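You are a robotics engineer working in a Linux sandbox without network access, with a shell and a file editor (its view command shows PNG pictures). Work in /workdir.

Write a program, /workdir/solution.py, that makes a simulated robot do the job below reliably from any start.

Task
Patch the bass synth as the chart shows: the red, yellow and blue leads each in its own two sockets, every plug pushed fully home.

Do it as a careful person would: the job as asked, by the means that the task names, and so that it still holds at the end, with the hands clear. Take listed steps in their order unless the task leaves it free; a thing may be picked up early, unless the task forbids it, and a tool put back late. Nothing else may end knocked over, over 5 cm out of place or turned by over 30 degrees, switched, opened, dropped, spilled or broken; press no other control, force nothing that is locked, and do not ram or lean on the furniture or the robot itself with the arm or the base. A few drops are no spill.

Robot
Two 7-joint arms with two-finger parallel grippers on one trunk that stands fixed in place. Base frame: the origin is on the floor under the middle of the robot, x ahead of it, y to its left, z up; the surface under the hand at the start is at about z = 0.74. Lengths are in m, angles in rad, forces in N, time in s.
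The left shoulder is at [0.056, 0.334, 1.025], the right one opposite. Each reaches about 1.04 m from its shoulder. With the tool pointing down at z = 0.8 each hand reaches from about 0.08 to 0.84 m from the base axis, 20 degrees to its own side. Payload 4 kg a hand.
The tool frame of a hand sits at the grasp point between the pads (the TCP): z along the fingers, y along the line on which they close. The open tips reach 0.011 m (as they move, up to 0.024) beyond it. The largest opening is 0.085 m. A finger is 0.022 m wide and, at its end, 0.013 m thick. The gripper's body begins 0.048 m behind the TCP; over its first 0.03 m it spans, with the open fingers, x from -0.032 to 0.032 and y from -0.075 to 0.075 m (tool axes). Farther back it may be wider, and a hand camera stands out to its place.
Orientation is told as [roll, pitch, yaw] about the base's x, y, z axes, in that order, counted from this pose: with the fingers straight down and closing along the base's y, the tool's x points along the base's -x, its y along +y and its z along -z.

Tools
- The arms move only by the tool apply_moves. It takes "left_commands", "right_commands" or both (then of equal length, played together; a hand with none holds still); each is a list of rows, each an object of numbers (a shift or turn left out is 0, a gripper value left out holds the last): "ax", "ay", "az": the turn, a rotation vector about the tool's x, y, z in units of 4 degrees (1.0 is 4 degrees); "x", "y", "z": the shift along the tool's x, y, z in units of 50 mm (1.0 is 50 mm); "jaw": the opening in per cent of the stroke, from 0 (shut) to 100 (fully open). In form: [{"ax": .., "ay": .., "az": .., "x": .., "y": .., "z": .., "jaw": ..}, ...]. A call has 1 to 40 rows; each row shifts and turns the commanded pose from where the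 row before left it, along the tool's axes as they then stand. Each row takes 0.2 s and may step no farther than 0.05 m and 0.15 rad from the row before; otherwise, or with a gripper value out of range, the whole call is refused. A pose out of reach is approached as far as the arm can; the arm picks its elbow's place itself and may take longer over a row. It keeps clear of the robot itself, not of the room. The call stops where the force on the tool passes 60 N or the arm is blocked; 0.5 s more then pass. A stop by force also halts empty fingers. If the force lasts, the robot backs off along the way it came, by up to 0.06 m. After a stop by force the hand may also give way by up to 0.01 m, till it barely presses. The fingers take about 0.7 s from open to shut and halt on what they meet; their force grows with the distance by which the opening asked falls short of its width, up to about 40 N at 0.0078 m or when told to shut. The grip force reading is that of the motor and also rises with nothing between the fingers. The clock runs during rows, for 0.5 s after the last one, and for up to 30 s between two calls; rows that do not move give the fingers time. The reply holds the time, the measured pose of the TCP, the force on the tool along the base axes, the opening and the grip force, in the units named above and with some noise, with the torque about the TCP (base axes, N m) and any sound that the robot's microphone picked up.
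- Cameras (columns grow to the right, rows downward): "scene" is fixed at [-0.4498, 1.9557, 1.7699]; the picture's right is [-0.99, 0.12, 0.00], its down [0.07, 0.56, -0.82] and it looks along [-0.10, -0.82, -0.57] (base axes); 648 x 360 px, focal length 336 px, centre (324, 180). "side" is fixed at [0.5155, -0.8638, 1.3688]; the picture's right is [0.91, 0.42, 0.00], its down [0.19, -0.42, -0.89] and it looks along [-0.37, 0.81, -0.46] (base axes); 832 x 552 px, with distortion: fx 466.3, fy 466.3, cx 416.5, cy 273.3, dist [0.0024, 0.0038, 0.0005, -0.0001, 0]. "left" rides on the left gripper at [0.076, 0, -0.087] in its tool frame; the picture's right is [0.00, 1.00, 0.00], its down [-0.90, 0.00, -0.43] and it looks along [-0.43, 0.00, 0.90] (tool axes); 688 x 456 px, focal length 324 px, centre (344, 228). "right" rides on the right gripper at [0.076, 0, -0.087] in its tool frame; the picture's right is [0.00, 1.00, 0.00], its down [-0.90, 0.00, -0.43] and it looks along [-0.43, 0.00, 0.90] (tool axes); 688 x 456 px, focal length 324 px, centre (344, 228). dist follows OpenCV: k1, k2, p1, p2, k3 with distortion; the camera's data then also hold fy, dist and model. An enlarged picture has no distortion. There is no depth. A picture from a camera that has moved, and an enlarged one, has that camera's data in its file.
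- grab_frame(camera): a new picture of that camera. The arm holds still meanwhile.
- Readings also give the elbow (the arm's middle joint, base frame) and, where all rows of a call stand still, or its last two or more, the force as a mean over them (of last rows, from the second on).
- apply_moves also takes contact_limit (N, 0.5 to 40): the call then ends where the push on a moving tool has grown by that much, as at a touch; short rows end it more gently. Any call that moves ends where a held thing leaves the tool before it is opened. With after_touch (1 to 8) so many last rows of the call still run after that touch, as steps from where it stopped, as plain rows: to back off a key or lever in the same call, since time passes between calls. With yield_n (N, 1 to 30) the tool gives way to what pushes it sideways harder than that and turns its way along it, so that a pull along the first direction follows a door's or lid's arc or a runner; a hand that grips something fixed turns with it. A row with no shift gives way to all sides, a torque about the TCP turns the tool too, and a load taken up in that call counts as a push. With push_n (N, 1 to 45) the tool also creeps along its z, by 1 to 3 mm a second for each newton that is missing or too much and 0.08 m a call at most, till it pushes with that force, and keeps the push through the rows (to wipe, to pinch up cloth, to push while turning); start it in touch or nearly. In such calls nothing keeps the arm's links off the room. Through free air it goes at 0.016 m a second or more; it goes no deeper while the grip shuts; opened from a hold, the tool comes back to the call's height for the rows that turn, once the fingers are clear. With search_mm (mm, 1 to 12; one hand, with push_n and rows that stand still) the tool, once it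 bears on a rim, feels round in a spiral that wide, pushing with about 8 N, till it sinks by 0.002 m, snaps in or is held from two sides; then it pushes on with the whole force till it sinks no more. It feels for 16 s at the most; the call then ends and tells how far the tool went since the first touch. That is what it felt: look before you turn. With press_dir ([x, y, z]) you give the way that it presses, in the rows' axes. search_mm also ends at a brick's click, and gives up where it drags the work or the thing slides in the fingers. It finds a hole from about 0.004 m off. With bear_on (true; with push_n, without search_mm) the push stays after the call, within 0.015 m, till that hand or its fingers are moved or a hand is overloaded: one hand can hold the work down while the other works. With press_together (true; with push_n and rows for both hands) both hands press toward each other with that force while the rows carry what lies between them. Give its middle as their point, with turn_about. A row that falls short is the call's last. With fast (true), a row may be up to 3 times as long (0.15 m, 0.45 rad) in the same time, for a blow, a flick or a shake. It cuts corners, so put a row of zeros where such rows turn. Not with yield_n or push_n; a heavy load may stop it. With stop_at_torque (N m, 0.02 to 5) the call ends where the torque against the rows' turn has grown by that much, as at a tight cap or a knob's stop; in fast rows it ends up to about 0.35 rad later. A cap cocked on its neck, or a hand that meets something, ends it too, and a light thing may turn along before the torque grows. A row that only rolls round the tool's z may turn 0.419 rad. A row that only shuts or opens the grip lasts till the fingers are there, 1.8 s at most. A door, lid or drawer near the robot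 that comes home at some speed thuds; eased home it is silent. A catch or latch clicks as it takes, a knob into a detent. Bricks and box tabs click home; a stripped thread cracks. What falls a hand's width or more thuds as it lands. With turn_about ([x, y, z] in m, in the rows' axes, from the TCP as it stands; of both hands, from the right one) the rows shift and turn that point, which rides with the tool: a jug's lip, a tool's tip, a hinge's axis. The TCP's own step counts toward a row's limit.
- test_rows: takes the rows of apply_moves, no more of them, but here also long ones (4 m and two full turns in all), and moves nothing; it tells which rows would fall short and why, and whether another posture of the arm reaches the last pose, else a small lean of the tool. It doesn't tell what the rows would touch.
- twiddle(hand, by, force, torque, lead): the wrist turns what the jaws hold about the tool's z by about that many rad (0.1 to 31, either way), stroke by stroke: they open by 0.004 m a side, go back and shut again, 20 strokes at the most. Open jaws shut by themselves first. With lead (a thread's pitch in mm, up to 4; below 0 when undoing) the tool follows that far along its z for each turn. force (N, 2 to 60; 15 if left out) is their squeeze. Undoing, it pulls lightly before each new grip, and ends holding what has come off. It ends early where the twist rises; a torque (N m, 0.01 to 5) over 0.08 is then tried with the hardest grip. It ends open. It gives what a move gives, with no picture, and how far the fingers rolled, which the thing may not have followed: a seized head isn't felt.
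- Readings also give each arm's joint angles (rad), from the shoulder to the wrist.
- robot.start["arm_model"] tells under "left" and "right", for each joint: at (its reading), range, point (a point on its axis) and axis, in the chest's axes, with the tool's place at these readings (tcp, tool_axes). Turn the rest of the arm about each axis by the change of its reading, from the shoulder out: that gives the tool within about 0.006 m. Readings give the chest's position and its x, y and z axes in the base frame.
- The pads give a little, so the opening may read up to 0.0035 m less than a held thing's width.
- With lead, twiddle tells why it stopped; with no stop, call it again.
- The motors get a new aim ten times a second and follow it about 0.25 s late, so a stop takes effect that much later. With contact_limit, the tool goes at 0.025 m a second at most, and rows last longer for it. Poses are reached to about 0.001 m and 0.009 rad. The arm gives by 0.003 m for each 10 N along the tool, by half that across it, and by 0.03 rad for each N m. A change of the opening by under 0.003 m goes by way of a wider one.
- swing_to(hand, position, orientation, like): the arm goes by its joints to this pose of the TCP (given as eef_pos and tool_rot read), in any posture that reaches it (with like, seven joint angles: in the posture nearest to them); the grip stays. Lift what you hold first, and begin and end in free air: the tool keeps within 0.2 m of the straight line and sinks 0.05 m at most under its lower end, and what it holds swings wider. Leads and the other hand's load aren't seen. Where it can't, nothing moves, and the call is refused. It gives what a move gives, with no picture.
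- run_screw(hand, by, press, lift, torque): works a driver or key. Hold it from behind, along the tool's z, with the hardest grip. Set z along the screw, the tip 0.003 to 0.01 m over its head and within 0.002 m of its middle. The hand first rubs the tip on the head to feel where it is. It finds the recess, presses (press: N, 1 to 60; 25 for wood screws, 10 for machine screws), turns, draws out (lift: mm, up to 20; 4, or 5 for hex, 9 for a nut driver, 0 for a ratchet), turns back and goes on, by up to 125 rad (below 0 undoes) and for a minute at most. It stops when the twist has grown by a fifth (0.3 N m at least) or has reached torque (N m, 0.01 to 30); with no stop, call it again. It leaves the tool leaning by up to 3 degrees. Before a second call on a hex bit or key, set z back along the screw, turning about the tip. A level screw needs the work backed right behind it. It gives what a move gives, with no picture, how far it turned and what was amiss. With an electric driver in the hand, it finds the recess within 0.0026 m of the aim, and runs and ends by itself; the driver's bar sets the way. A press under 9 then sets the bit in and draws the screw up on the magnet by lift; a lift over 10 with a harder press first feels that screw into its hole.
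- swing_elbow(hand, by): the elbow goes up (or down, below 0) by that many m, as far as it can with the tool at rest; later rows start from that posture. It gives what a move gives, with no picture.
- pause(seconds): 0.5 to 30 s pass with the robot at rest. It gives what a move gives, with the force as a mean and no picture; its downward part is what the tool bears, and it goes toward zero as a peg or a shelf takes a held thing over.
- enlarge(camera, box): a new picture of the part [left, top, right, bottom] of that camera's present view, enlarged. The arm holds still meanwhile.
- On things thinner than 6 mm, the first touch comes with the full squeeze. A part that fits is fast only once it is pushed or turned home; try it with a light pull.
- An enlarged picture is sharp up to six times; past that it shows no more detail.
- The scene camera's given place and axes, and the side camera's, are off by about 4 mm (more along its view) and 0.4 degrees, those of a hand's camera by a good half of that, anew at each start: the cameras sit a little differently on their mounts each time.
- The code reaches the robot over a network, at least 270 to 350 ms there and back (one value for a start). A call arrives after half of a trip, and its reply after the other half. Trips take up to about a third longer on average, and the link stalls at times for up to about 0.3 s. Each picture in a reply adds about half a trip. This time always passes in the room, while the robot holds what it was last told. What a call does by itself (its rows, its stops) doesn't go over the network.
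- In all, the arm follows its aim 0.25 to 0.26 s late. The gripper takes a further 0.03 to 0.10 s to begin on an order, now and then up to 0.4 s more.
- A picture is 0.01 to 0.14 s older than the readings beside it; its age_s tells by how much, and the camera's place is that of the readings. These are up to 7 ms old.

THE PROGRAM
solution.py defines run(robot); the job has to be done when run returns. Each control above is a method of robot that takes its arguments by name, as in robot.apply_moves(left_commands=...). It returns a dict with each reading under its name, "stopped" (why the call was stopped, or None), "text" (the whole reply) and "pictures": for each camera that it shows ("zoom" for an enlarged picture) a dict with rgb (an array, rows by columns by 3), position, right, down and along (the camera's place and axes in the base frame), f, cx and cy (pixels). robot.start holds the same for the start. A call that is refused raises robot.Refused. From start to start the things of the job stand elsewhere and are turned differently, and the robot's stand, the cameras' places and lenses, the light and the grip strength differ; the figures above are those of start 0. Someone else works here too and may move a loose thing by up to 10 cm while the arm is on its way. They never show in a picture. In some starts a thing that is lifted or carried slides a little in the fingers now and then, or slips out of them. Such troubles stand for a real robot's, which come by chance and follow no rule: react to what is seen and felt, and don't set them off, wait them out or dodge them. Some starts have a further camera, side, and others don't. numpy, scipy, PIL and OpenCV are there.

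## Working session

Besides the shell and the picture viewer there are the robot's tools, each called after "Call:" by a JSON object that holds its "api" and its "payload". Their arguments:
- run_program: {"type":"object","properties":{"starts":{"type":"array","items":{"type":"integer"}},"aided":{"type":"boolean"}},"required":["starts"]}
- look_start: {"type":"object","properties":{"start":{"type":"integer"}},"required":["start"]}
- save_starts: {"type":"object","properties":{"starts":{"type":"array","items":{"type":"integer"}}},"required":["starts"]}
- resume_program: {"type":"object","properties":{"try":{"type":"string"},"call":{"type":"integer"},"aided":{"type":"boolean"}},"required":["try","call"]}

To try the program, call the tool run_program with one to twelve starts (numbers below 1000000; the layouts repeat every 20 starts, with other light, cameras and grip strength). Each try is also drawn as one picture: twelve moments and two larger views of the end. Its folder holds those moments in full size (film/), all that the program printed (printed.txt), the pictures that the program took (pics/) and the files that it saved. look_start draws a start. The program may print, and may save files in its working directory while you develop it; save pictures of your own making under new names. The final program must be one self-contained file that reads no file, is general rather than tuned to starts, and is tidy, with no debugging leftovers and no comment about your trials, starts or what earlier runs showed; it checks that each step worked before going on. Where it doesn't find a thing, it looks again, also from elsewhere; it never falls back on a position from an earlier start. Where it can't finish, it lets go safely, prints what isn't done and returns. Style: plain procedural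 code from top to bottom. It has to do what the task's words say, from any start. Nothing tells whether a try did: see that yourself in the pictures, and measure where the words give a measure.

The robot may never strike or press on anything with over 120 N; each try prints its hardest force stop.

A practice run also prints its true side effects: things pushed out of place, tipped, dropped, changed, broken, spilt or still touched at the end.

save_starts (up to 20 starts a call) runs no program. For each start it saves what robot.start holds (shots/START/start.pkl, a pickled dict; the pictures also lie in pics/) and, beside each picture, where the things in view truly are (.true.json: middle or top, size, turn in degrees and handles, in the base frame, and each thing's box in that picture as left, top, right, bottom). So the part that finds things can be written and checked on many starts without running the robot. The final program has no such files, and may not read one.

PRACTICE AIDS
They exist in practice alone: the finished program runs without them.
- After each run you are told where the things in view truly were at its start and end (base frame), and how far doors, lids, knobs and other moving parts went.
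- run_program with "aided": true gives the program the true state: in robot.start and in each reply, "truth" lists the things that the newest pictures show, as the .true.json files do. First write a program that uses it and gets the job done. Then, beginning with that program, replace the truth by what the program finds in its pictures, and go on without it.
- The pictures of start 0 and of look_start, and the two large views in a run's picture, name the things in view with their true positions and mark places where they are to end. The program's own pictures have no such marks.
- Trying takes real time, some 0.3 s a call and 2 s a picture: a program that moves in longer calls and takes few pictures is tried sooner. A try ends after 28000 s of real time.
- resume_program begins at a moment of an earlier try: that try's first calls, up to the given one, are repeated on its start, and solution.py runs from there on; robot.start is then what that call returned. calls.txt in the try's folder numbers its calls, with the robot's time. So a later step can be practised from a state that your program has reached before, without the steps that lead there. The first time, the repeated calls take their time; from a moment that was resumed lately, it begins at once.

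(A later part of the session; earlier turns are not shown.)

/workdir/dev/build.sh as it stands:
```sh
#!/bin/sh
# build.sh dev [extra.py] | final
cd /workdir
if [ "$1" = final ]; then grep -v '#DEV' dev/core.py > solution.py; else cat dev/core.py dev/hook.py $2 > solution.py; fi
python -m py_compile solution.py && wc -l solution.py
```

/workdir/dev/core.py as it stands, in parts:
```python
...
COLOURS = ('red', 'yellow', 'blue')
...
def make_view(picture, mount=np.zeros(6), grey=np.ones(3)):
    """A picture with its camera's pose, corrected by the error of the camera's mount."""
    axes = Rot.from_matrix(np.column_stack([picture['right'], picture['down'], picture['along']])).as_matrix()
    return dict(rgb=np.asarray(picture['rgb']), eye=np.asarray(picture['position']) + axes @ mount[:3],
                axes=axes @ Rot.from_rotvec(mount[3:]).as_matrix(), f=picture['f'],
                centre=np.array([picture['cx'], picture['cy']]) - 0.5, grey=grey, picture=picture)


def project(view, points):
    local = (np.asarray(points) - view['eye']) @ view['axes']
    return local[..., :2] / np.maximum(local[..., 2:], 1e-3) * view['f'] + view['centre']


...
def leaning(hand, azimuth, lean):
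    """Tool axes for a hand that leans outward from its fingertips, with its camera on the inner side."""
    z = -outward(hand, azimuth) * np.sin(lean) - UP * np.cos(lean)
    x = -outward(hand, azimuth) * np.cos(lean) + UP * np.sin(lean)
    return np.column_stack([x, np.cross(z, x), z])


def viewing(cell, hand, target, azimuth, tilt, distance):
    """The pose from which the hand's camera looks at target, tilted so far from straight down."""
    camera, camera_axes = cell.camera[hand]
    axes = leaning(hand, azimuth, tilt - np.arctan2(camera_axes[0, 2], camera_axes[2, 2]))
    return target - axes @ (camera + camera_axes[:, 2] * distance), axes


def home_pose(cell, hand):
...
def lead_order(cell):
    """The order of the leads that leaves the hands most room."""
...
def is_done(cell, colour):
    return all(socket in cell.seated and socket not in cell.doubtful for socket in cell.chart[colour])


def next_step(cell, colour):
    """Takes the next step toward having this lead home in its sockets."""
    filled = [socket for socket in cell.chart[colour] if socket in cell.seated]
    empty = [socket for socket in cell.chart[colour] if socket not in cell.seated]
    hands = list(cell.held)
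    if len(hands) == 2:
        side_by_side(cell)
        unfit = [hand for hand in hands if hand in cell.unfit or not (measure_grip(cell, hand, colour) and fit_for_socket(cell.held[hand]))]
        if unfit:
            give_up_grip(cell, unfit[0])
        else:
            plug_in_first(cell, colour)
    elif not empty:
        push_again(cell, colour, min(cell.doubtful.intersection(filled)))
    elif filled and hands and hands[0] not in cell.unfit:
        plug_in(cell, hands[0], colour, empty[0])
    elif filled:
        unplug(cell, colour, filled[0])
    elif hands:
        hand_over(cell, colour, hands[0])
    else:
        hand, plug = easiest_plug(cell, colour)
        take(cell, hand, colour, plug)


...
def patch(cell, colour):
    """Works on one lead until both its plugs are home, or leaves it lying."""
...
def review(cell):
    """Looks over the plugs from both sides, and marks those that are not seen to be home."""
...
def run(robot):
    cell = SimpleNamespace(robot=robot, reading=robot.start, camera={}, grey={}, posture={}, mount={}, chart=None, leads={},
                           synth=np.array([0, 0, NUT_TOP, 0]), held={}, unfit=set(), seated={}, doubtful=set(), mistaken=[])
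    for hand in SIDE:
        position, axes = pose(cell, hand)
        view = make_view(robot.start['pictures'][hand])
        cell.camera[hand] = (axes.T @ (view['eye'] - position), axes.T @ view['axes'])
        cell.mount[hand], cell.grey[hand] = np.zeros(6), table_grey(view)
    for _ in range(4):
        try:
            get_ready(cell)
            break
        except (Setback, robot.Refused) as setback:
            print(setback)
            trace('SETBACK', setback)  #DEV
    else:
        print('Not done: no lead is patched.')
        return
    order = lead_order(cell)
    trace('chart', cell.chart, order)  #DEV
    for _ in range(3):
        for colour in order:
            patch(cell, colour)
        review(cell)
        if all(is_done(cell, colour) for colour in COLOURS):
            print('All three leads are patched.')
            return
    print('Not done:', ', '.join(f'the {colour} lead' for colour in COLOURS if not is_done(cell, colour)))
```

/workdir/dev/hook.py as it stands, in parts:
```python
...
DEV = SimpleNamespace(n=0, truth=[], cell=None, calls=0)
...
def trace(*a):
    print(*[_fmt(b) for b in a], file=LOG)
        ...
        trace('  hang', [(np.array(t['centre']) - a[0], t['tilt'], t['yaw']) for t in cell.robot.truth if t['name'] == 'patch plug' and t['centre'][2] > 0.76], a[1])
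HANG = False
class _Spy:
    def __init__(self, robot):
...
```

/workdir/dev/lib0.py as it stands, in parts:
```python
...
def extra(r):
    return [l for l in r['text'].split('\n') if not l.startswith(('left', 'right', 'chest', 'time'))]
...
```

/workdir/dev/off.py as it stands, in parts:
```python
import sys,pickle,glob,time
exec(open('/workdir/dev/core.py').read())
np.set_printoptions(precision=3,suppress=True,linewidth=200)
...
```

```bash
cd /workdir && cp dev/core.py dev/core_v2.py && cat > dev/ed.py <<'EOF'
s=open('/workdir/dev/core.py').read()
def rep(a,b):
    global s
    assert s.count(a)>=1,a
    s=s.replace(a,b)
def cut(a,b,new):
    global s
    i=s.index(a); j=s.index(b,i) if b else len(s)
    s=s[:i]+new+s[j:]
def save(): open('/workdir/dev/core.py','w').write(s)
EOF
python - <<'EOF'
exec(open('dev/ed.py').read())
rep("""    camera, camera_axes = cell.camera[hand]
    axes = leaning(hand, azimuth, tilt - np.arctan2(camera_axes[0, 2], camera_axes[2, 2]))
    return target - axes @ (camera + camera_axes[:, 2] * distance), axes""","""    eye, along = cell.camera[hand]['eye'], cell.camera[hand]['axes'][:, 2]
    axes = leaning(hand, azimuth, tilt - np.arctan2(along[0], along[2]))
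    return target - axes @ (eye + along * distance), axes""")
rep("""        camera, camera_axes = cell.camera[hand]
        lens = make_view(cell.robot.start['pictures'][hand])
        lens.update(eye=position + axes @ camera, axes=axes @ camera_axes)
        size = np.array(lens['rgb'].shape[1::-1])
        corner = np.clip(project(lens, target) - size / zoom / 2, 0, size - size / zoom)""","""        size = np.array(cell.camera[hand]['rgb'].shape[1::-1])
        corner = np.clip(project(cell.camera[hand], (target - position) @ axes) - size / zoom / 2, 0, size - size / zoom)""")
rep("""        cell.camera[hand] = (axes.T @ (view['eye'] - position), axes.T @ view['axes'])""","""        cell.camera[hand] = dict(view, eye=(view['eye'] - position) @ axes, axes=axes.T @ view['axes'])""")
rep("""            next_step(cell, colour)
""","""            trace_state(cell, colour)  #DEV
            next_step(cell, colour)
""")
save()
h=open('dev/hook.py').read()
h=h.replace("HANG = False\n","""def trace_state(cell, colour):
    d = {k: v for k, v in vars(cell).items() if k not in ('robot', 'reading')}
    pickle.dump(d, open(f's{cell.robot.calls:03d}.pkl', 'wb'))
    trace(f'== step #{cell.robot.calls} t={cell.reading["time"]:.0f}', colour, 'held', list(cell.held), 'unfit', list(cell.unfit), 'seated', list(cell.seated), 'doubtful', list(cell.doubtful))
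HANG = False
""")
open('dev/hook.py','w').write(h)
EOF
cat > dev/resume.sh <<'EOF'
#!/bin/sh
# resume.sh runs/XXX call [extra.py] : builds solution.py that goes on from the saved state
cd /workdir
python - $1 $2 <<'PY'
import sys,base64
b=base64.b64encode(open(f'{sys.argv[1]}/s{int(sys.argv[2]):03d}.pkl','rb').read()).decode()
open('/tmp/x_resume.py','w').write(f'''
def _run(robot):
    import base64
    cell = SimpleNamespace(robot=robot, reading=robot.start, **pickle.loads(base64.b64decode("{b}")))
    robot.calls = {sys.argv[2]}
    if 'left_eef_pos' not in cell.reading: cell.reading = robot.pause(seconds=0.5)
    _go_on(cell)
def _go_on(cell):
    for colour in lead_order(cell):
        patch(cell, colour)
    review(cell)
    print([c for c in COLOURS if is_done(cell, c)])
''')
PY
sh dev/build.sh dev "/tmp/x_resume.py $3"
EOF
cat > dev/brief.sh <<'EOF'
#!/bin/sh
# brief.sh runs/XXX : compact log
grep -E '^==|SETBACK|^END|way in|STOP|probe|seated [A-Z]|Traceback|FIT sight None' $1/log.txt | sed -E 's/\[\[[^]]*\], \[[^]]*\]\]//; s/ [LR] \[[^S]*STOP/ STOP/; s/ deg [0-9.]+ TRUE.*//' | cut -c1-${2:-170}
EOF
sh dev/build.sh dev;  for r in runs/014_start0 runs/014_start19; do echo $r; sh dev/brief.sh $r; ls -la --time-style=full-iso $r/v001.pkl $r/log.txt | cut -c30-; done
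```

```text
1344 solution.py
runs/014_start0
way in left GATE 75.000
way in left GATE 75.000
  probe depth 12.096 [-0.3, 0.9, 3.8]
 FIT seated GATE 1.000  d [0.0, 0.0, -0.2]
way in right LEVEL 75.000
  probe depth 12.170 [-1.3, 0.2, 3.6]
 FIT seated LEVEL 1.000  d [-0.2, 0.1, -0.2]
~282.0 #150 shift<close_on<take STOP stopped in row 7 (left hand): the force on the tool changed by as much as was asked; the commanded pose now li
way in left CUTOFF 75.000
way in left CUTOFF 75.000
  probe depth 12.575 [-2.7, -1.1, 3.0]
 FIT seated CUTOFF 1.000  d [-0.2, 0.0, 0.1]
way in right WOBBLE 75.000
  probe depth 12.683 [-0.5, -0.5, 3.7]
 FIT seated WOBBLE 1.000  d [-0.2, 0.1, -0.5]
~433.5 #247 shift<close_on<take STOP stopped in row 7 (left hand): the force on the tool changed by as much as was asked; the commanded pose now li
way in left RAMP 75.000
way in left RAMP 75.000
  probe depth 13.582 [-1.8, 2.2, 2.4]
 FIT seated RAMP 1.000  d [-0.1, 0.0, 0.5]
way in right FILTER 5.000
  probe depth 11.980 [-1.0, -0.2, 4.2]
 FIT seated FILTER 1.000  d [0.0, -0.1, -0.4]
 FIT seated GATE 0.562  d [-0.1, 0.0, 0.2]
 FIT seated RAMP 1.000  d [0.1, 0.0, 0.0]
 FIT seated WOBBLE 0.999  d [0.0, 0.0, -0.6]
 FIT seated FILTER 0.720  d [-0.1, 0.0, 0.1]
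 FIT seated CUTOFF 0.733  d [0.0, 0.0, 0.4]
 FIT seated LEVEL 0.853  d [-0.1, 0.0, -0.4]
END cpu 59.757
07 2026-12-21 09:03:52.334400728 +0000 runs/014_start0/log.txt
28 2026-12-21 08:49:17.358377161 +0000 runs/014_start0/v001.pkl
runs/014_start19
~93.8 #37 shift<close_on<take STOP stopped in row 8 (left hand): the force on the tool changed by as much as was asked; the commanded pose now li
way in left GATE 75.000
way in left GATE 75.000
  probe depth 11.460 [-1.0, 0.8, 3.3]
 FIT seated GATE 1.000  d [-0.1, 0.0, -0.2]
way in right LEVEL 75.000
  probe depth 12.031 [1.7, -2.3, 4.1]
 FIT seated LEVEL 1.000  d [-0.1, 0.0, -0.5]
~280.2 #151 shift<close_on<take STOP stopped in row 7 (right hand): the force on the tool changed by as much as was asked; the commanded pose now l
way in left CUTOFF 75.000
way in left CUTOFF 75.000
  probe depth 11.274 [-1.9, 1.1, 4.4]
 FIT seated CUTOFF 0.995  d [-0.1, 0.0, -0.1]
way in right WOBBLE 75.000
  probe depth 10.939 [0.5, 0.9, 3.8]
 FIT seated WOBBLE 0.992  d [0.1, 0.0, -0.1]
~423.7 #242 shift<close_on<take STOP stopped in row 7 (left hand): the force on the tool changed by as much as was asked; the commanded pose now li
way in left RAMP 75.000
way in left RAMP 75.000
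  probe depth 12.080 [-0.4, -0.6, 2.9]
 FIT seated RAMP 1.000  d [-0.3, -0.1, -0.1]
way in right FILTER 5.000
  probe depth 11.796 [-0.4, 0.4, 3.6]
 FIT seated FILTER 1.000  d [0.0, 0.0, -0.6]
 FIT seated GATE 1.000  d [0.0, 0.0, -0.1]
 FIT seated RAMP 0.972  d [0.1, 0.0, 0.1]
 FIT seated WOBBLE 0.992  d [0.0, 0.0, 0.2]
 FIT seated FILTER 0.433  d [0.0, 0.0, -0.3]
 FIT seated CUTOFF 0.660  d [-0.1, 0.0, -0.2]
 FIT seated LEVEL 0.771  d [-0.1, 0.0, 0.0]
 FIT seated FILTER 0.038  d [0.0, 0.0, 10.2]
 FIT seated FILTER 1.000  d [-0.1, 0.0, -0.2]
END cpu 48.170
42 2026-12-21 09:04:35.070401879 +0000 runs/014_start19/log.txt
17 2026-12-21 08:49:16.414122573 +0000 runs/014_start19/v001.pkl
```

View /workdir/runs/014_start19/film.png

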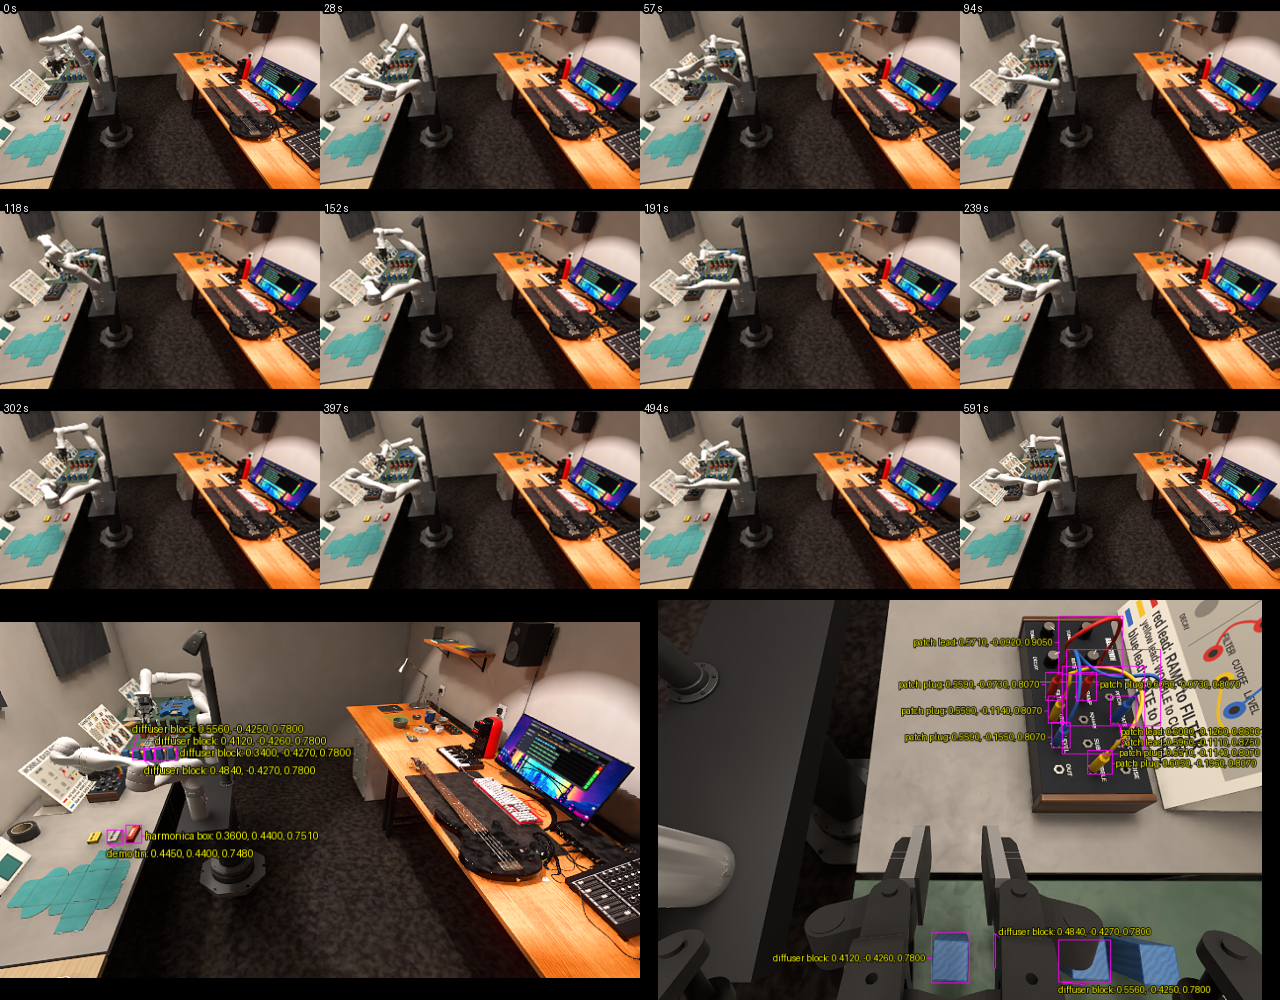

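Call:
{"api": "run_program", "payload": {"starts": [1,2,3,4,5,6,7,17], "aided": true}}

```text
start 1: the program crashed; ended at 145 s after 58 calls; force stops 0; side effects: blue patch a is still touched; blue patch b is still touched; picture: runs/015_start1/film.png
truly, at the start (base frame, m): patch lead middle [0.278, -0.031, 0.743]; patch plug middle [0.289, -0.206, 0.747], turned 3.0 degrees; patch lead middle [0.33, 0.001, 0.743]; patch plug middle [0.332, 0.177, 0.747], turned -1.0 degrees; patch plug middle [0.329, -0.175, 0.747], turned -1.0 degrees; patch lead middle [0.41, -0.031, 0.743]; patch plug middle [0.418, 0.145, 0.747], turned -3.0 degrees; patch plug middle [0.402, -0.207, 0.747], turned -3.0 degrees; diffuser block middle [0.506, -0.375, 0.78], turned -93.0 degrees; diffuser block middle [0.434, -0.377, 0.78], turned -92.0 degrees; diffuser block middle [0.578, -0.38, 0.78], turned -94.0 degrees; diffuser block middle [0.362, -0.376, 0.78], turned -92.0 degrees; bass synth decay knob middle [0.519, 0.106, 0.805], turned to 120.0 degrees (shut 0.0, open 300.0); diffuser block middle [0.29, -0.377, 0.78], turned -86.0 degrees; bass synth tone knob middle [0.529, 0.167, 0.805], turned to 200.0 degrees (shut 0.0, open 300.0); diffuser block middle [0.506, -0.457, 0.755], turned -91.0 degrees
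truly, at the end (base frame, m): patch lead middle [0.278, -0.031, 0.743]; patch plug middle [0.268, 0.145, 0.747], turned 3.0 degrees; patch plug middle [0.289, -0.206, 0.747], turned 3.0 degrees; patch lead middle [0.33, 0.001, 0.743]; patch plug middle [0.332, 0.177, 0.747], turned -1.0 degrees; patch plug middle [0.329, -0.175, 0.747], turned -1.0 degrees; patch lead middle [0.371, 0.01, 0.94]; patch plug middle [0.369, -0.092, 0.929], turned 85.0 degrees; patch plug middle [0.371, 0.081, 0.952], turned -88.0 degrees; bass synth decay knob middle [0.519, 0.106, 0.805], turned to 120.0 degrees (shut 0.0, open 300.0); bass synth tone knob middle [0.529, 0.167, 0.805], turned to 200.0 degrees (shut 0.0, open 300.0); bass synth rate knob middle [0.58, 0.096, 0.805], turned to 90.0 degrees (shut 0.0, open 300.0); bass synth middle [0.548, 0.034, 0.769], turned -99.0 degrees; bass synth tune knob middle [0.59, 0.157, 0.805], turned to 150.0 degrees (shut 0.0, open 300.0); diffuser block middle [0.362, -0.376, 0.78], turned -92.0 degrees; diffuser block middle [0.434, -0.377, 0.78], turned -92.0 degrees
truly, parts that move: bass synth decay knob turns from 0 (shut) to 300 (open) degrees: 120 at the start, 120 to 120 on the way, 120 at the end; bass synth tone knob turns from 0 (shut) to 300 (open) degrees: 200 at the start, 200 to 200 on the way, 200 at the end; bass synth tune knob turns from 0 (shut) to 300 (open) degrees: 150 at the start, 150 to 150 on the way, 150 at the end; bass synth rate knob turns from 0 (shut) to 300 (open) degrees: 90 at the start, 90 to 90 on the way, 90 at the end
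Traceback (most recent call last):
  File "solution.py", line 1342, in run
    _run(_Spy(robot))
    ~~~~^^^^^^^^^^^^^
  File "solution.py", line 1260, in run
    patch(cell, colour)
    ~~~~~^^^^^^^^^^^^^^
  File "solution.py", line 1193, in patch
    next_step(cell, colour)
    ~~~~~~~~~^^^^^^^^^^^^^^
  File "solution.py", line 1150, in next_step
    unfit = [hand for hand in hands if hand in cell.unfit or not (measure_grip(cell, hand, colour) and fit_for_socket(cell.held[hand]))]
                                                                  ~~~~~~~~~~~~^^^^^^^^^^^^^^^^^^^^
  File "solution.py", line 854, in measure_grip
    plug = trials[np.argmax(agreement([view], trials, 0.0008) - change)]
                  ~~~~~~~~~^^^^^^^^^^^^^^^^^^^^^^^^^^^^^^^^^^^^^^^^^^^^
ValueError: attempt to get argmax of an empty sequence

start 2: the program ran to its end; ended at 713 s after 371 calls; force stops 0; side effects: none; picture: runs/015_start2/film.png
truly, at the start (base frame, m): patch lead middle [0.301, -0.024, 0.743]; patch plug middle [0.311, 0.151, 0.747], turned -3.0 degrees; patch plug middle [0.29, -0.2, 0.747], turned -3.0 degrees; patch lead middle [0.347, -0.089, 0.743]; patch plug middle [0.352, 0.087, 0.747], turned -2.0 degrees; patch plug middle [0.342, -0.265, 0.747], turned -2.0 degrees; patch lead middle [0.429, -0.037, 0.743]; patch plug middle [0.424, 0.139, 0.747], turned 2.0 degrees; patch plug middle [0.435, -0.213, 0.747], turned 2.0 degrees; bass synth tone knob middle [0.529, 0.102, 0.805], turned to 200.0 degrees (shut 0.0, open 300.0); bass synth decay knob middle [0.523, 0.04, 0.805], turned to 120.0 degrees (shut 0.0, open 300.0); bass synth tune knob middle [0.591, 0.095, 0.805], turned to 150.0 degrees (shut 0.0, open 300.0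); bass synth rate knob middle [0.584, 0.033, 0.805], turned to 90.0 degrees (shut 0.0, open 300.0); bass synth middle [0.556, -0.03, 0.769], turned -96.0 degrees; diffuser block middle [0.434, -0.427, 0.78], turned -92.0 degrees; diffuser block middle [0.362, -0.426, 0.78], turned -92.0 degrees
truly, at the end (base frame, m): patch lead middle [0.53, -0.038, 0.909]; patch plug middle [0.553, -0.032, 0.807], turned 78.0 degrees; patch plug middle [0.507, -0.027, 0.807], turned -3.0 degrees; patch lead middle [0.526, -0.103, 0.906]; patch plug middle [0.503, -0.068, 0.808], turned 90.0 degrees; patch plug middle [0.54, -0.154, 0.808], turned 71.0 degrees; patch lead middle [0.558, -0.095, 0.905]; patch plug middle [0.498, -0.109, 0.807], turned -57.0 degrees; patch plug middle [0.594, -0.077, 0.807], turned 173.0 degrees; diffuser block middle [0.434, -0.427, 0.78], turned -92.0 degrees; diffuser block middle [0.362, -0.426, 0.78], turned -92.0 degrees; diffuser block middle [0.506, -0.425, 0.78], turned -93.0 degrees; diffuser block middle [0.29, -0.427, 0.78], turned -86.0 degrees; demo tin middle [0.395, 0.44, 0.748], turned -90.0 degrees; strap lock box middle [0.485, 0.44, 0.749], turned -86.0 degrees; diffuser block middle [0.578, -0.43, 0.78], turned -94.0 degrees
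truly, parts that move: bass synth tone knob turns from 0 (shut) to 300 (open) degrees: 200 at the start, 200 to 200 on the way, 200 at the end; bass synth decay knob turns from 0 (shut) to 300 (open) degrees: 120 at the start, 120 to 120 on the way, 120 at the end; bass synth tune knob turns from 0 (shut) to 300 (open) degrees: 150 at the start, 150 to 150 on the way, 150 at the end; bass synth rate knob turns from 0 (shut) to 300 (open) degrees: 90 at the start, 90 to 90 on the way, 90 at the end
blue lead: a pose was not reached
blue lead: a pose was not reached
blue lead: a pose was not reached
All three leads are patched.

start 3: the program ran to its end; ended at 767 s after 431 calls; force stops 0; side effects: none; picture: runs/015_start3/film.png
truly, at the start (base frame, m): patch lead middle [0.366, 0.061, 0.743]; patch plug middle [0.362, 0.237, 0.747], turned -179.0 degrees; patch plug middle [0.374, -0.115, 0.747], turned 3.0 degrees; patch lead middle [0.396, -0.05, 0.743]; patch plug middle [0.416, 0.125, 0.747], turned -4.0 degrees; patch plug middle [0.366, -0.224, 0.747], turned 169.0 degrees; patch lead middle [0.46, 0.044, 0.743]; patch plug middle [0.478, 0.219, 0.747], turned -6.0 degrees; patch plug middle [0.442, -0.132, 0.747], turned -6.0 degrees; bass synth tone knob middle [0.527, 0.099, 0.805], turned to 200.0 degrees (shut 0.0, open 300.0); bass synth decay knob middle [0.524, 0.037, 0.805], turned to 120.0 degrees (shut 0.0, open 300.0); diffuser block middle [0.484, -0.427, 0.78], turned -92.0 degrees; bass synth tune knob middle [0.589, 0.096, 0.805], turned to 150.0 degrees (shut 0.0, open 300.0); diffuser block middle [0.412, -0.426, 0.78], turned -92.0 degrees; diffuser block middle [0.556, -0.425, 0.78], turned -93.0 degrees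; bass synth rate knob middle [0.586, 0.034, 0.805], turned to 90.0 degrees (shut 0.0, open 300.0)
truly, at the end (base frame, m): patch lead middle [0.529, -0.054, 0.904]; patch plug middle [0.559, -0.033, 0.807], turned 119.0 degrees; patch plug middle [0.513, -0.031, 0.807], turned -22.0 degrees; patch lead middle [0.548, -0.104, 0.903]; patch plug middle [0.511, -0.072, 0.807], turned 91.0 degrees; patch plug middle [0.554, -0.156, 0.807], turned 77.0 degrees; patch lead middle [0.554, -0.103, 0.908]; patch plug middle [0.603, -0.075, 0.807], turned 114.0 degrees; patch plug middle [0.509, -0.113, 0.807], turned 59.0 degrees; diffuser block middle [0.412, -0.426, 0.78], turned -92.0 degrees; diffuser block middle [0.484, -0.427, 0.78], turned -92.0 degrees; diffuser block middle [0.34, -0.427, 0.78], turned -86.0 degrees; diffuser block middle [0.556, -0.425, 0.78], turned -93.0 degrees; demo tin middle [0.445, 0.44, 0.748], turned -90.0 degrees; harmonica box middle [0.36, 0.44, 0.751], turned -93.0 degrees; diffuser block middle [0.412, -0.505, 0.755], turned -90.0 degrees
truly, parts that move: bass synth tone knob turns from 0 (shut) to 300 (open) degrees: 200 at the start, 200 to 200 on the way, 200 at the end; bass synth decay knob turns from 0 (shut) to 300 (open) degrees: 120 at the start, 120 to 120 on the way, 120 at the end; bass synth tune knob turns from 0 (shut) to 300 (open) degrees: 150 at the start, 150 to 150 on the way, 150 at the end; bass synth rate knob turns from 0 (shut) to 300 (open) degrees: 90 at the start, 90 to 90 on the way, 90 at the end
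red lead: the red plug has slid in the fingers
red lead: the synth was not found
red lead: the synth was not found
All three leads are patched.

start 4: the program ran to its end; ended at 622 s after 333 calls; force stops 0; side effects: none; picture: runs/015_start4/film.png
truly, at the start (base frame, m): patch lead middle [0.364, 0.142, 0.743]; patch plug middle [0.394, 0.316, 0.747], turned -10.0 degrees; patch plug middle [0.333, -0.031, 0.747], turned -10.0 degrees; patch lead middle [0.371, -0.035, 0.743]; patch plug middle [0.382, 0.141, 0.747], turned -4.0 degrees; patch plug middle [0.359, -0.21, 0.747], turned -4.0 degrees; patch lead middle [0.442, 0.008, 0.743]; patch plug middle [0.447, 0.184, 0.747], turned -2.0 degrees; patch plug middle [0.437, -0.168, 0.747], turned -2.0 degrees; bass synth tone knob middle [0.537, 0.134, 0.805], turned to 200.0 degrees (shut 0.0, open 300.0); bass synth decay knob middle [0.532, 0.072, 0.805], turned to 120.0 degrees (shut 0.0, open 300.0); bass synth tune knob middle [0.599, 0.129, 0.805], turned to 150.0 degrees (shut 0.0, open 300.0); bass synth rate knob middle [0.594, 0.067, 0.805], turned to 90.0 degrees (shut 0.0, open 300.0); diffuser block middle [0.412, -0.376, 0.78], turned -92.0 degrees; diffuser block middle [0.484, -0.377, 0.78], turned -92.0 degrees; diffuser block middle [0.34, -0.377, 0.78], turned -86.0 degrees
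truly, at the end (base frame, m): patch lead middle [0.532, -0.016, 0.905]; patch plug middle [0.563, 0.001, 0.807], turned 100.0 degrees; patch plug middle [0.517, 0.005, 0.807], turned -15.0 degrees; patch lead middle [0.533, -0.047, 0.872]; patch plug middle [0.514, -0.036, 0.807], turned 89.0 degrees; patch plug middle [0.553, -0.121, 0.807], turned 75.0 degrees; patch lead middle [0.551, -0.024, 0.881]; patch plug middle [0.606, -0.043, 0.807], turned 103.0 degrees; patch plug middle [0.51, -0.077, 0.807], turned 62.0 degrees; diffuser block middle [0.412, -0.376, 0.78], turned -92.0 degrees; diffuser block middle [0.484, -0.377, 0.78], turned -92.0 degrees; diffuser block middle [0.34, -0.377, 0.78], turned -86.0 degrees; diffuser block middle [0.556, -0.375, 0.78], turned -93.0 degrees; diffuser block middle [0.412, -0.456, 0.755], turned -90.0 degrees; diffuser block middle [0.484, -0.46, 0.755], turned -93.0 degrees; diffuser block middle [0.34, -0.458, 0.755], turned -91.0 degrees
truly, parts that move: bass synth tone knob turns from 0 (shut) to 300 (open) degrees: 200 at the start, 200 to 200 on the way, 200 at the end; bass synth decay knob turns from 0 (shut) to 300 (open) degrees: 120 at the start, 120 to 120 on the way, 120 at the end; bass synth tune knob turns from 0 (shut) to 300 (open) degrees: 150 at the start, 150 to 150 on the way, 150 at the end; bass synth rate knob turns from 0 (shut) to 300 (open) degrees: 90 at the start, 90 to 90 on the way, 90 at the end
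All three leads are patched.

start 5: the program ran to its end; ended at 552 s after 312 calls; force stops 0; side effects: none; picture: runs/015_start5/film.png
truly, at the start (base frame, m): patch lead middle [0.36, -0.071, 0.743]; patch plug middle [0.358, 0.105, 0.747], turned 1.0 degrees; patch plug middle [0.363, -0.247, 0.747], turned 1.0 degrees; patch lead middle [0.503, 0.055, 0.743]; patch plug middle [0.496, 0.231, 0.747], turned 2.0 degrees; patch plug middle [0.51, -0.121, 0.747], turned 2.0 degrees; patch lead middle [0.448, 0.015, 0.743]; patch plug middle [0.446, 0.191, 0.747], turned 1.0 degrees; patch plug middle [0.451, -0.161, 0.747], turned 1.0 degrees; diffuser block middle [0.484, -0.427, 0.78], turned -92.0 degrees; diffuser block middle [0.556, -0.425, 0.78], turned -93.0 degrees; diffuser block middle [0.412, -0.426, 0.78], turned -92.0 degrees; bass synth tone knob middle [0.584, 0.109, 0.805], turned to 200.0 degrees (shut 0.0, open 300.0); bass synth decay knob middle [0.583, 0.047, 0.805], turned to 120.0 degrees (shut 0.0, open 300.0); diffuser block middle [0.628, -0.43, 0.78], turned -94.0 degrees; diffuser block middle [0.34, -0.427, 0.78], turned -86.0 degrees
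truly, at the end (base frame, m): patch lead middle [0.595, -0.029, 0.909]; patch plug middle [0.618, -0.022, 0.807], turned 93.0 degrees; patch plug middle [0.572, -0.021, 0.807], turned 12.0 degrees; patch lead middle [0.6, -0.114, 0.906]; patch plug middle [0.572, -0.062, 0.807], turned 107.0 degrees; patch plug middle [0.616, -0.145, 0.807], turned 62.0 degrees; patch lead middle [0.615, -0.077, 0.908]; patch plug middle [0.664, -0.064, 0.807], turned 92.0 degrees; patch plug middle [0.571, -0.103, 0.807], turned 73.0 degrees; diffuser block middle [0.412, -0.426, 0.78], turned -92.0 degrees; diffuser block middle [0.484, -0.427, 0.78], turned -92.0 degrees; diffuser block middle [0.34, -0.427, 0.78], turned -86.0 degrees; demo tin middle [0.445, 0.44, 0.748], turned -90.0 degrees; diffuser block middle [0.556, -0.425, 0.78], turned -93.0 degrees; harmonica box middle [0.36, 0.44, 0.751], turned -93.0 degrees; strap lock box middle [0.535, 0.44, 0.749], turned -86.0 degrees
truly, parts that move: bass synth tone knob turns from 0 (shut) to 300 (open) degrees: 200 at the start, 200 to 200 on the way, 200 at the end; bass synth decay knob turns from 0 (shut) to 300 (open) degrees: 120 at the start, 120 to 120 on the way, 120 at the end; bass synth rate knob turns from 0 (shut) to 300 (open) degrees: 90 at the start, 90 to 90 on the way, 90 at the end; bass synth tune knob turns from 0 (shut) to 300 (open) degrees: 150 at the start, 150 to 150 on the way, 150 at the end
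All three leads are patched.

start 6: the program ran to its end; ended at 617 s after 342 calls; force stops 0; side effects: none; picture: runs/015_start6/film.png
truly, at the start (base frame, m): patch lead middle [0.333, -0.035, 0.743]; patch plug middle [0.344, 0.141, 0.747], turned -3.0 degrees; patch plug middle [0.323, -0.21, 0.747], turned -3.0 degrees; patch lead middle [0.405, -0.062, 0.743]; patch plug middle [0.413, 0.113, 0.747], turned -3.0 degrees; patch plug middle [0.397, -0.238, 0.747], turned -3.0 degrees; patch lead middle [0.476, 0.001, 0.743]; patch plug middle [0.475, 0.177, 0.747], turned 0.0 degrees; patch plug middle [0.477, -0.174, 0.747], turned 0.0 degrees; bass synth tone knob middle [0.548, 0.112, 0.805], turned to 200.0 degrees (shut 0.0, open 300.0); bass synth tune knob middle [0.61, 0.115, 0.805], turned to 150.0 degrees (shut 0.0, open 300.0); bass synth decay knob middle [0.551, 0.05, 0.805], turned to 120.0 degrees (shut 0.0, open 300.0); bass synth rate knob middle [0.612, 0.053, 0.805], turned to 90.0 degrees (shut 0.0, open 300.0); diffuser block middle [0.484, -0.427, 0.78], turned -92.0 degrees; diffuser block middle [0.412, -0.426, 0.78], turned -92.0 degrees; bass synth middle [0.593, -0.014, 0.769], turned -88.0 degrees
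truly, at the end (base frame, m): patch lead middle [0.569, -0.025, 0.909]; patch plug middle [0.59, -0.016, 0.807], turned 91.0 degrees; patch plug middle [0.545, -0.018, 0.807], turned 12.0 degrees; patch lead middle [0.578, -0.091, 0.906]; patch plug middle [0.546, -0.059, 0.807], turned 93.0 degrees; patch plug middle [0.596, -0.139, 0.807], turned 78.0 degrees; patch lead middle [0.59, -0.06, 0.905]; patch plug middle [0.638, -0.055, 0.807], turned 98.0 degrees; patch plug middle [0.548, -0.1, 0.807], turned 73.0 degrees; diffuser block middle [0.412, -0.426, 0.78], turned -92.0 degrees; diffuser block middle [0.484, -0.427, 0.78], turned -92.0 degrees; diffuser block middle [0.34, -0.427, 0.78], turned -86.0 degrees; diffuser block middle [0.556, -0.425, 0.78], turned -93.0 degrees; demo tin middle [0.445, 0.44, 0.748], turned -90.0 degrees; harmonica box middle [0.36, 0.44, 0.751], turned -93.0 degrees; diffuser block middle [0.412, -0.505, 0.755], turned -90.0 degrees
truly, parts that move: bass synth tone knob turns from 0 (shut) to 300 (open) degrees: 200 at the start, 200 to 200 on the way, 200 at the end; bass synth tune knob turns from 0 (shut) to 300 (open) degrees: 150 at the start, 150 to 150 on the way, 150 at the end; bass synth decay knob turns from 0 (shut) to 300 (open) degrees: 120 at the start, 120 to 120 on the way, 120 at the end; bass synth rate knob turns from 0 (shut) to 300 (open) degrees: 90 at the start, 90 to 90 on the way, 90 at the end
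blue lead: the blue plug is not where it was expected
All three leads are patched.

start 7: the program ran to its end; ended at 539 s after 304 calls; force stops 0; side effects: none; picture: runs/015_start7/film.png
truly, at the start (base frame, m): patch lead middle [0.399, 0.006, 0.743]; patch plug middle [0.375, 0.18, 0.747], turned -172.0 degrees; patch plug middle [0.422, -0.169, 0.747], turned 8.0 degrees; patch lead middle [0.414, 0.096, 0.745]; patch plug middle [0.444, 0.269, 0.746], turned 169.0 degrees; patch plug middle [0.38, -0.076, 0.747], turned -8.0 degrees; patch lead middle [0.488, 0.065, 0.743]; patch plug middle [0.482, 0.241, 0.747], turned 2.0 degrees; patch plug middle [0.494, -0.111, 0.747], turned 2.0 degrees; diffuser block middle [0.534, -0.327, 0.78], turned -92.0 degrees; diffuser block middle [0.462, -0.326, 0.78], turned -92.0 degrees; diffuser block middle [0.606, -0.325, 0.78], turned -93.0 degrees; diffuser block middle [0.39, -0.327, 0.78], turned -86.0 degrees; diffuser block middle [0.678, -0.33, 0.78], turned -94.0 degrees; diffuser block middle [0.462, -0.405, 0.755], turned -90.0 degrees; diffuser block middle [0.534, -0.41, 0.755], turned -93.0 degrees
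truly, at the end (base frame, m): patch lead middle [0.617, 0.033, 0.909]; patch plug middle [0.641, 0.037, 0.807], turned 88.0 degrees; patch plug middle [0.596, 0.046, 0.807], turned -1.0 degrees; patch lead middle [0.608, -0.051, 0.906]; patch plug middle [0.587, 0.006, 0.807], turned 119.0 degrees; patch plug middle [0.617, -0.084, 0.807], turned 53.0 degrees; patch lead middle [0.626, -0.04, 0.905]; patch plug middle [0.678, -0.012, 0.807], turned 103.0 degrees; patch plug middle [0.579, -0.035, 0.807], turned 62.0 degrees; diffuser block middle [0.39, -0.327, 0.78], turned -86.0 degrees; diffuser block middle [0.462, -0.326, 0.78], turned -92.0 degrees; diffuser block middle [0.534, -0.327, 0.78], turned -92.0 degrees; diffuser block middle [0.39, -0.407, 0.755], turned -91.0 degrees; diffuser block middle [0.462, -0.405, 0.755], turned -90.0 degrees; diffuser block middle [0.534, -0.41, 0.755], turned -93.0 degrees; diffuser block middle [0.606, -0.325, 0.78], turned -93.0 degrees
truly, parts that move: bass synth tone knob turns from 0 (shut) to 300 (open) degrees: 200 at the start, 200 to 200 on the way, 200 at the end; bass synth rate knob turns from 0 (shut) to 300 (open) degrees: 90 at the start, 90 to 90 on the way, 90 at the end; bass synth decay knob turns from 0 (shut) to 300 (open) degrees: 120 at the start, 120 to 120 on the way, 120 at the end; bass synth tune knob turns from 0 (shut) to 300 (open) degrees: 150 at the start, 150 to 150 on the way, 150 at the end
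All three leads are patched.

start 17: the program ran to its end; ended at 1466 s after 727 calls; force stops 0; side effects: none; picture: runs/015_start17/film.png
truly, at the start (base frame, m): patch lead middle [0.289, -0.097, 0.743]; patch plug middle [0.319, 0.077, 0.747], turned -10.0 degrees; patch plug middle [0.26, -0.27, 0.747], turned -10.0 degrees; patch lead middle [0.352, -0.089, 0.743]; patch plug middle [0.364, 0.087, 0.747], turned -4.0 degrees; patch plug middle [0.339, -0.265, 0.747], turned -4.0 degrees; patch lead middle [0.401, -0.08, 0.743]; patch plug middle [0.41, 0.096, 0.747], turned -3.0 degrees; patch plug middle [0.392, -0.256, 0.747], turned -3.0 degrees; bass synth tone knob middle [0.494, 0.011, 0.805], turned to 200.0 degrees (shut 0.0, open 300.0); bass synth decay knob middle [0.494, -0.051, 0.805], turned to 120.0 degrees (shut 0.0, open 300.0); diffuser block middle [0.506, -0.475, 0.78], turned -93.0 degrees; bass synth tune knob middle [0.556, 0.011, 0.805], turned to 150.0 degrees (shut 0.0, open 300.0); diffuser block middle [0.434, -0.477, 0.78], turned -92.0 degrees; bass synth rate knob middle [0.556, -0.051, 0.805], turned to 90.0 degrees (shut 0.0, open 300.0); diffuser block middle [0.578, -0.48, 0.78], turned -94.0 degrees
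truly, at the end (base frame, m): patch lead middle [0.517, -0.103, 0.904]; patch plug middle [0.484, -0.119, 0.807], turned 131.0 degrees; patch plug middle [0.531, -0.119, 0.807], turned 88.0 degrees; patch lead middle [0.526, -0.19, 0.902]; patch plug middle [0.484, -0.159, 0.807], turned 168.0 degrees; patch plug middle [0.53, -0.242, 0.807], turned 77.0 degrees; patch lead middle [0.31, 0.082, 0.819]; patch plug middle [0.375, 0.082, 0.778], turned -103.0 degrees; patch plug middle [0.327, 0.071, 0.747], turned 80.0 degrees; diffuser block middle [0.434, -0.477, 0.78], turned -92.0 degrees; demo tin middle [0.394, 0.391, 0.748], turned -89.0 degrees; diffuser block middle [0.362, -0.476, 0.78], turned -92.0 degrees; strap lock box middle [0.485, 0.39, 0.749], turned -86.0 degrees; diffuser block middle [0.506, -0.475, 0.78], turned -93.0 degrees; harmonica box middle [0.31, 0.39, 0.751], turned -93.0 degrees; diffuser block middle [0.29, -0.477, 0.78], turned -86.0 degrees
truly, parts that move: bass synth tone knob turns from 0 (shut) to 300 (open) degrees: 200 at the start, 200 to 200 on the way, 200 at the end; bass synth decay knob turns from 0 (shut) to 300 (open) degrees: 120 at the start, 120 to 120 on the way, 120 at the end; bass synth tune knob turns from 0 (shut) to 300 (open) degrees: 150 at the start, 150 to 150 on the way, 150 at the end; bass synth rate knob turns from 0 (shut) to 300 (open) degrees: 90 at the start, 90 to 90 on the way, 90 at the end
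blue lead: a pose was not reached
blue lead: a pose was not reached
blue lead: a pose was not reached
blue lead: a pose was not reached
blue lead: a pose was not reached
blue lead: a pose was not reached
blue lead: a pose was not reached
blue lead: a pose was not reached
blue lead: a pose was not reached
blue lead: a pose was not reached
blue lead: a pose was not reached
blue lead: a pose was not reached
blue lead: a pose was not reached
blue lead: a pose was not reached
blue lead: a pose was not reached
blue lead: a pose was not reached
blue lead: a pose was not reached
blue lead: a pose was not reached
blue lead: a pose was not reached
blue lead: a pose was not reached
blue lead: a pose was not reached
blue lead: a pose was not reached
blue lead: a pose was not reached
blue lead: a pose was not reached
blue lead: a pose was not reached
blue lead: a pose was not reached
blue lead: a pose was not reached
Not done: the blue lead
```

```bash
cd /workdir; for r in runs/015_start*; do echo $r $(stat -c %y $r/v001.pkl $r/log.txt | cut -c12-19); sh dev/brief.sh $r 150 | grep -E 'SETBACK|STOP|END|None' | grep -v 'close_on<take STOP'; done
```

```text
runs/015_start1 09:07:50 09:11:52
END cpu 14.051
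runs/015_start17 09:09:08 09:54:57
SETBACK blue a pose was not reached
SETBACK blue a pose was not reached
SETBACK blue a pose was not reached
~334.9 #163 shift<put_down<recover STOP stopped in row 34 (left hand): the force on the tool changed by as much as was asked; the commanded pose now l
SETBACK blue a pose was not reached
SETBACK blue a pose was not reached
SETBACK blue a pose was not reached
~448.1 #219 shift<put_down<recover STOP stopped in row 34 (left hand): the force on the tool changed by as much as was asked; the commanded pose now l
SETBACK blue a pose was not reached
SETBACK blue a pose was not reached
SETBACK blue a pose was not reached
~567.3 #276 shift<put_down<recover STOP stopped in row 32 (left hand): the force on the tool changed by as much as was asked; the commanded pose now l
SETBACK blue a pose was not reached
SETBACK blue a pose was not reached
SETBACK blue a pose was not reached
~846.6 #426 shift<put_down<recover STOP stopped in row 32 (left hand): the force on the tool changed by as much as was asked; the commanded pose now l
SETBACK blue a pose was not reached
SETBACK blue a pose was not reached
SETBACK blue a pose was not reached
~964.2 #483 shift<put_down<recover STOP stopped in row 32 (left hand): the force on the tool changed by as much as was asked; the commanded pose now l
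SETBACK blue a pose was not reached
SETBACK blue a pose was not reached
SETBACK blue a pose was not reached
~1079.7 #539 shift<put_down<recover STOP stopped in row 34 (left hand): the force on the tool changed by as much as was asked; the commanded pose now 
SETBACK blue a pose was not reached
SETBACK blue a pose was not reached
SETBACK blue a pose was not reached
~1206.9 #599 shift<put_down<recover STOP stopped in row 32 (left hand): the force on the tool changed by as much as was asked; the commanded pose now 
SETBACK blue a pose was not reached
SETBACK blue a pose was not reached
SETBACK blue a pose was not reached
~1326.0 #657 shift<put_down<recover STOP stopped in row 32 (left hand): the force on the tool changed by as much as was asked; the commanded pose now 
SETBACK blue a pose was not reached
SETBACK blue a pose was not reached
SETBACK blue a pose was not reached
~1449.5 #719 shift<put_down<recover STOP stopped in row 33 (left hand): the force on the tool changed by as much as was asked; the commanded pose now 
END cpu 138.952
runs/015_start2 09:09:03 09:31:28
SETBACK blue a pose was not reached
SETBACK blue a pose was not reached
SETBACK blue a pose was not reached
~184.9 #77 shift<put_down<recover STOP stopped in row 37 (left hand): the force on the tool changed by as much as was asked; the commanded pose now l
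END cpu 60.122
runs/015_start3 09:08:59 09:35:50
~480.0 #282 shift<find_opening<plug_in STOP stopped in row 6 (left hand): the force on the tool changed by as much as was asked; the commanded pose no
SETBACK red the red plug has slid in the fingers
SETBACK red the synth was not found
SETBACK red the synth was not found
~568.4 #328 shift<put_down<recover STOP stopped in row 10 (right hand): the force on the tool changed by as much as was asked; the commanded pose now 
END cpu 80.285
runs/015_start4 09:07:49 09:29:50
~511.9 #278 shift<find_opening<plug_in STOP stopped in row 6 (left hand): the force on the tool changed by as much as was asked; the commanded pose no
END cpu 56.777
runs/015_start5 09:09:01 09:27:25
END cpu 50.676
runs/015_start6 09:07:48 09:29:12
 FIT sight None
SETBACK blue the blue plug is not where it was expected
END cpu 53.642
runs/015_start7 09:07:55 09:27:13
END cpu 45.988
```

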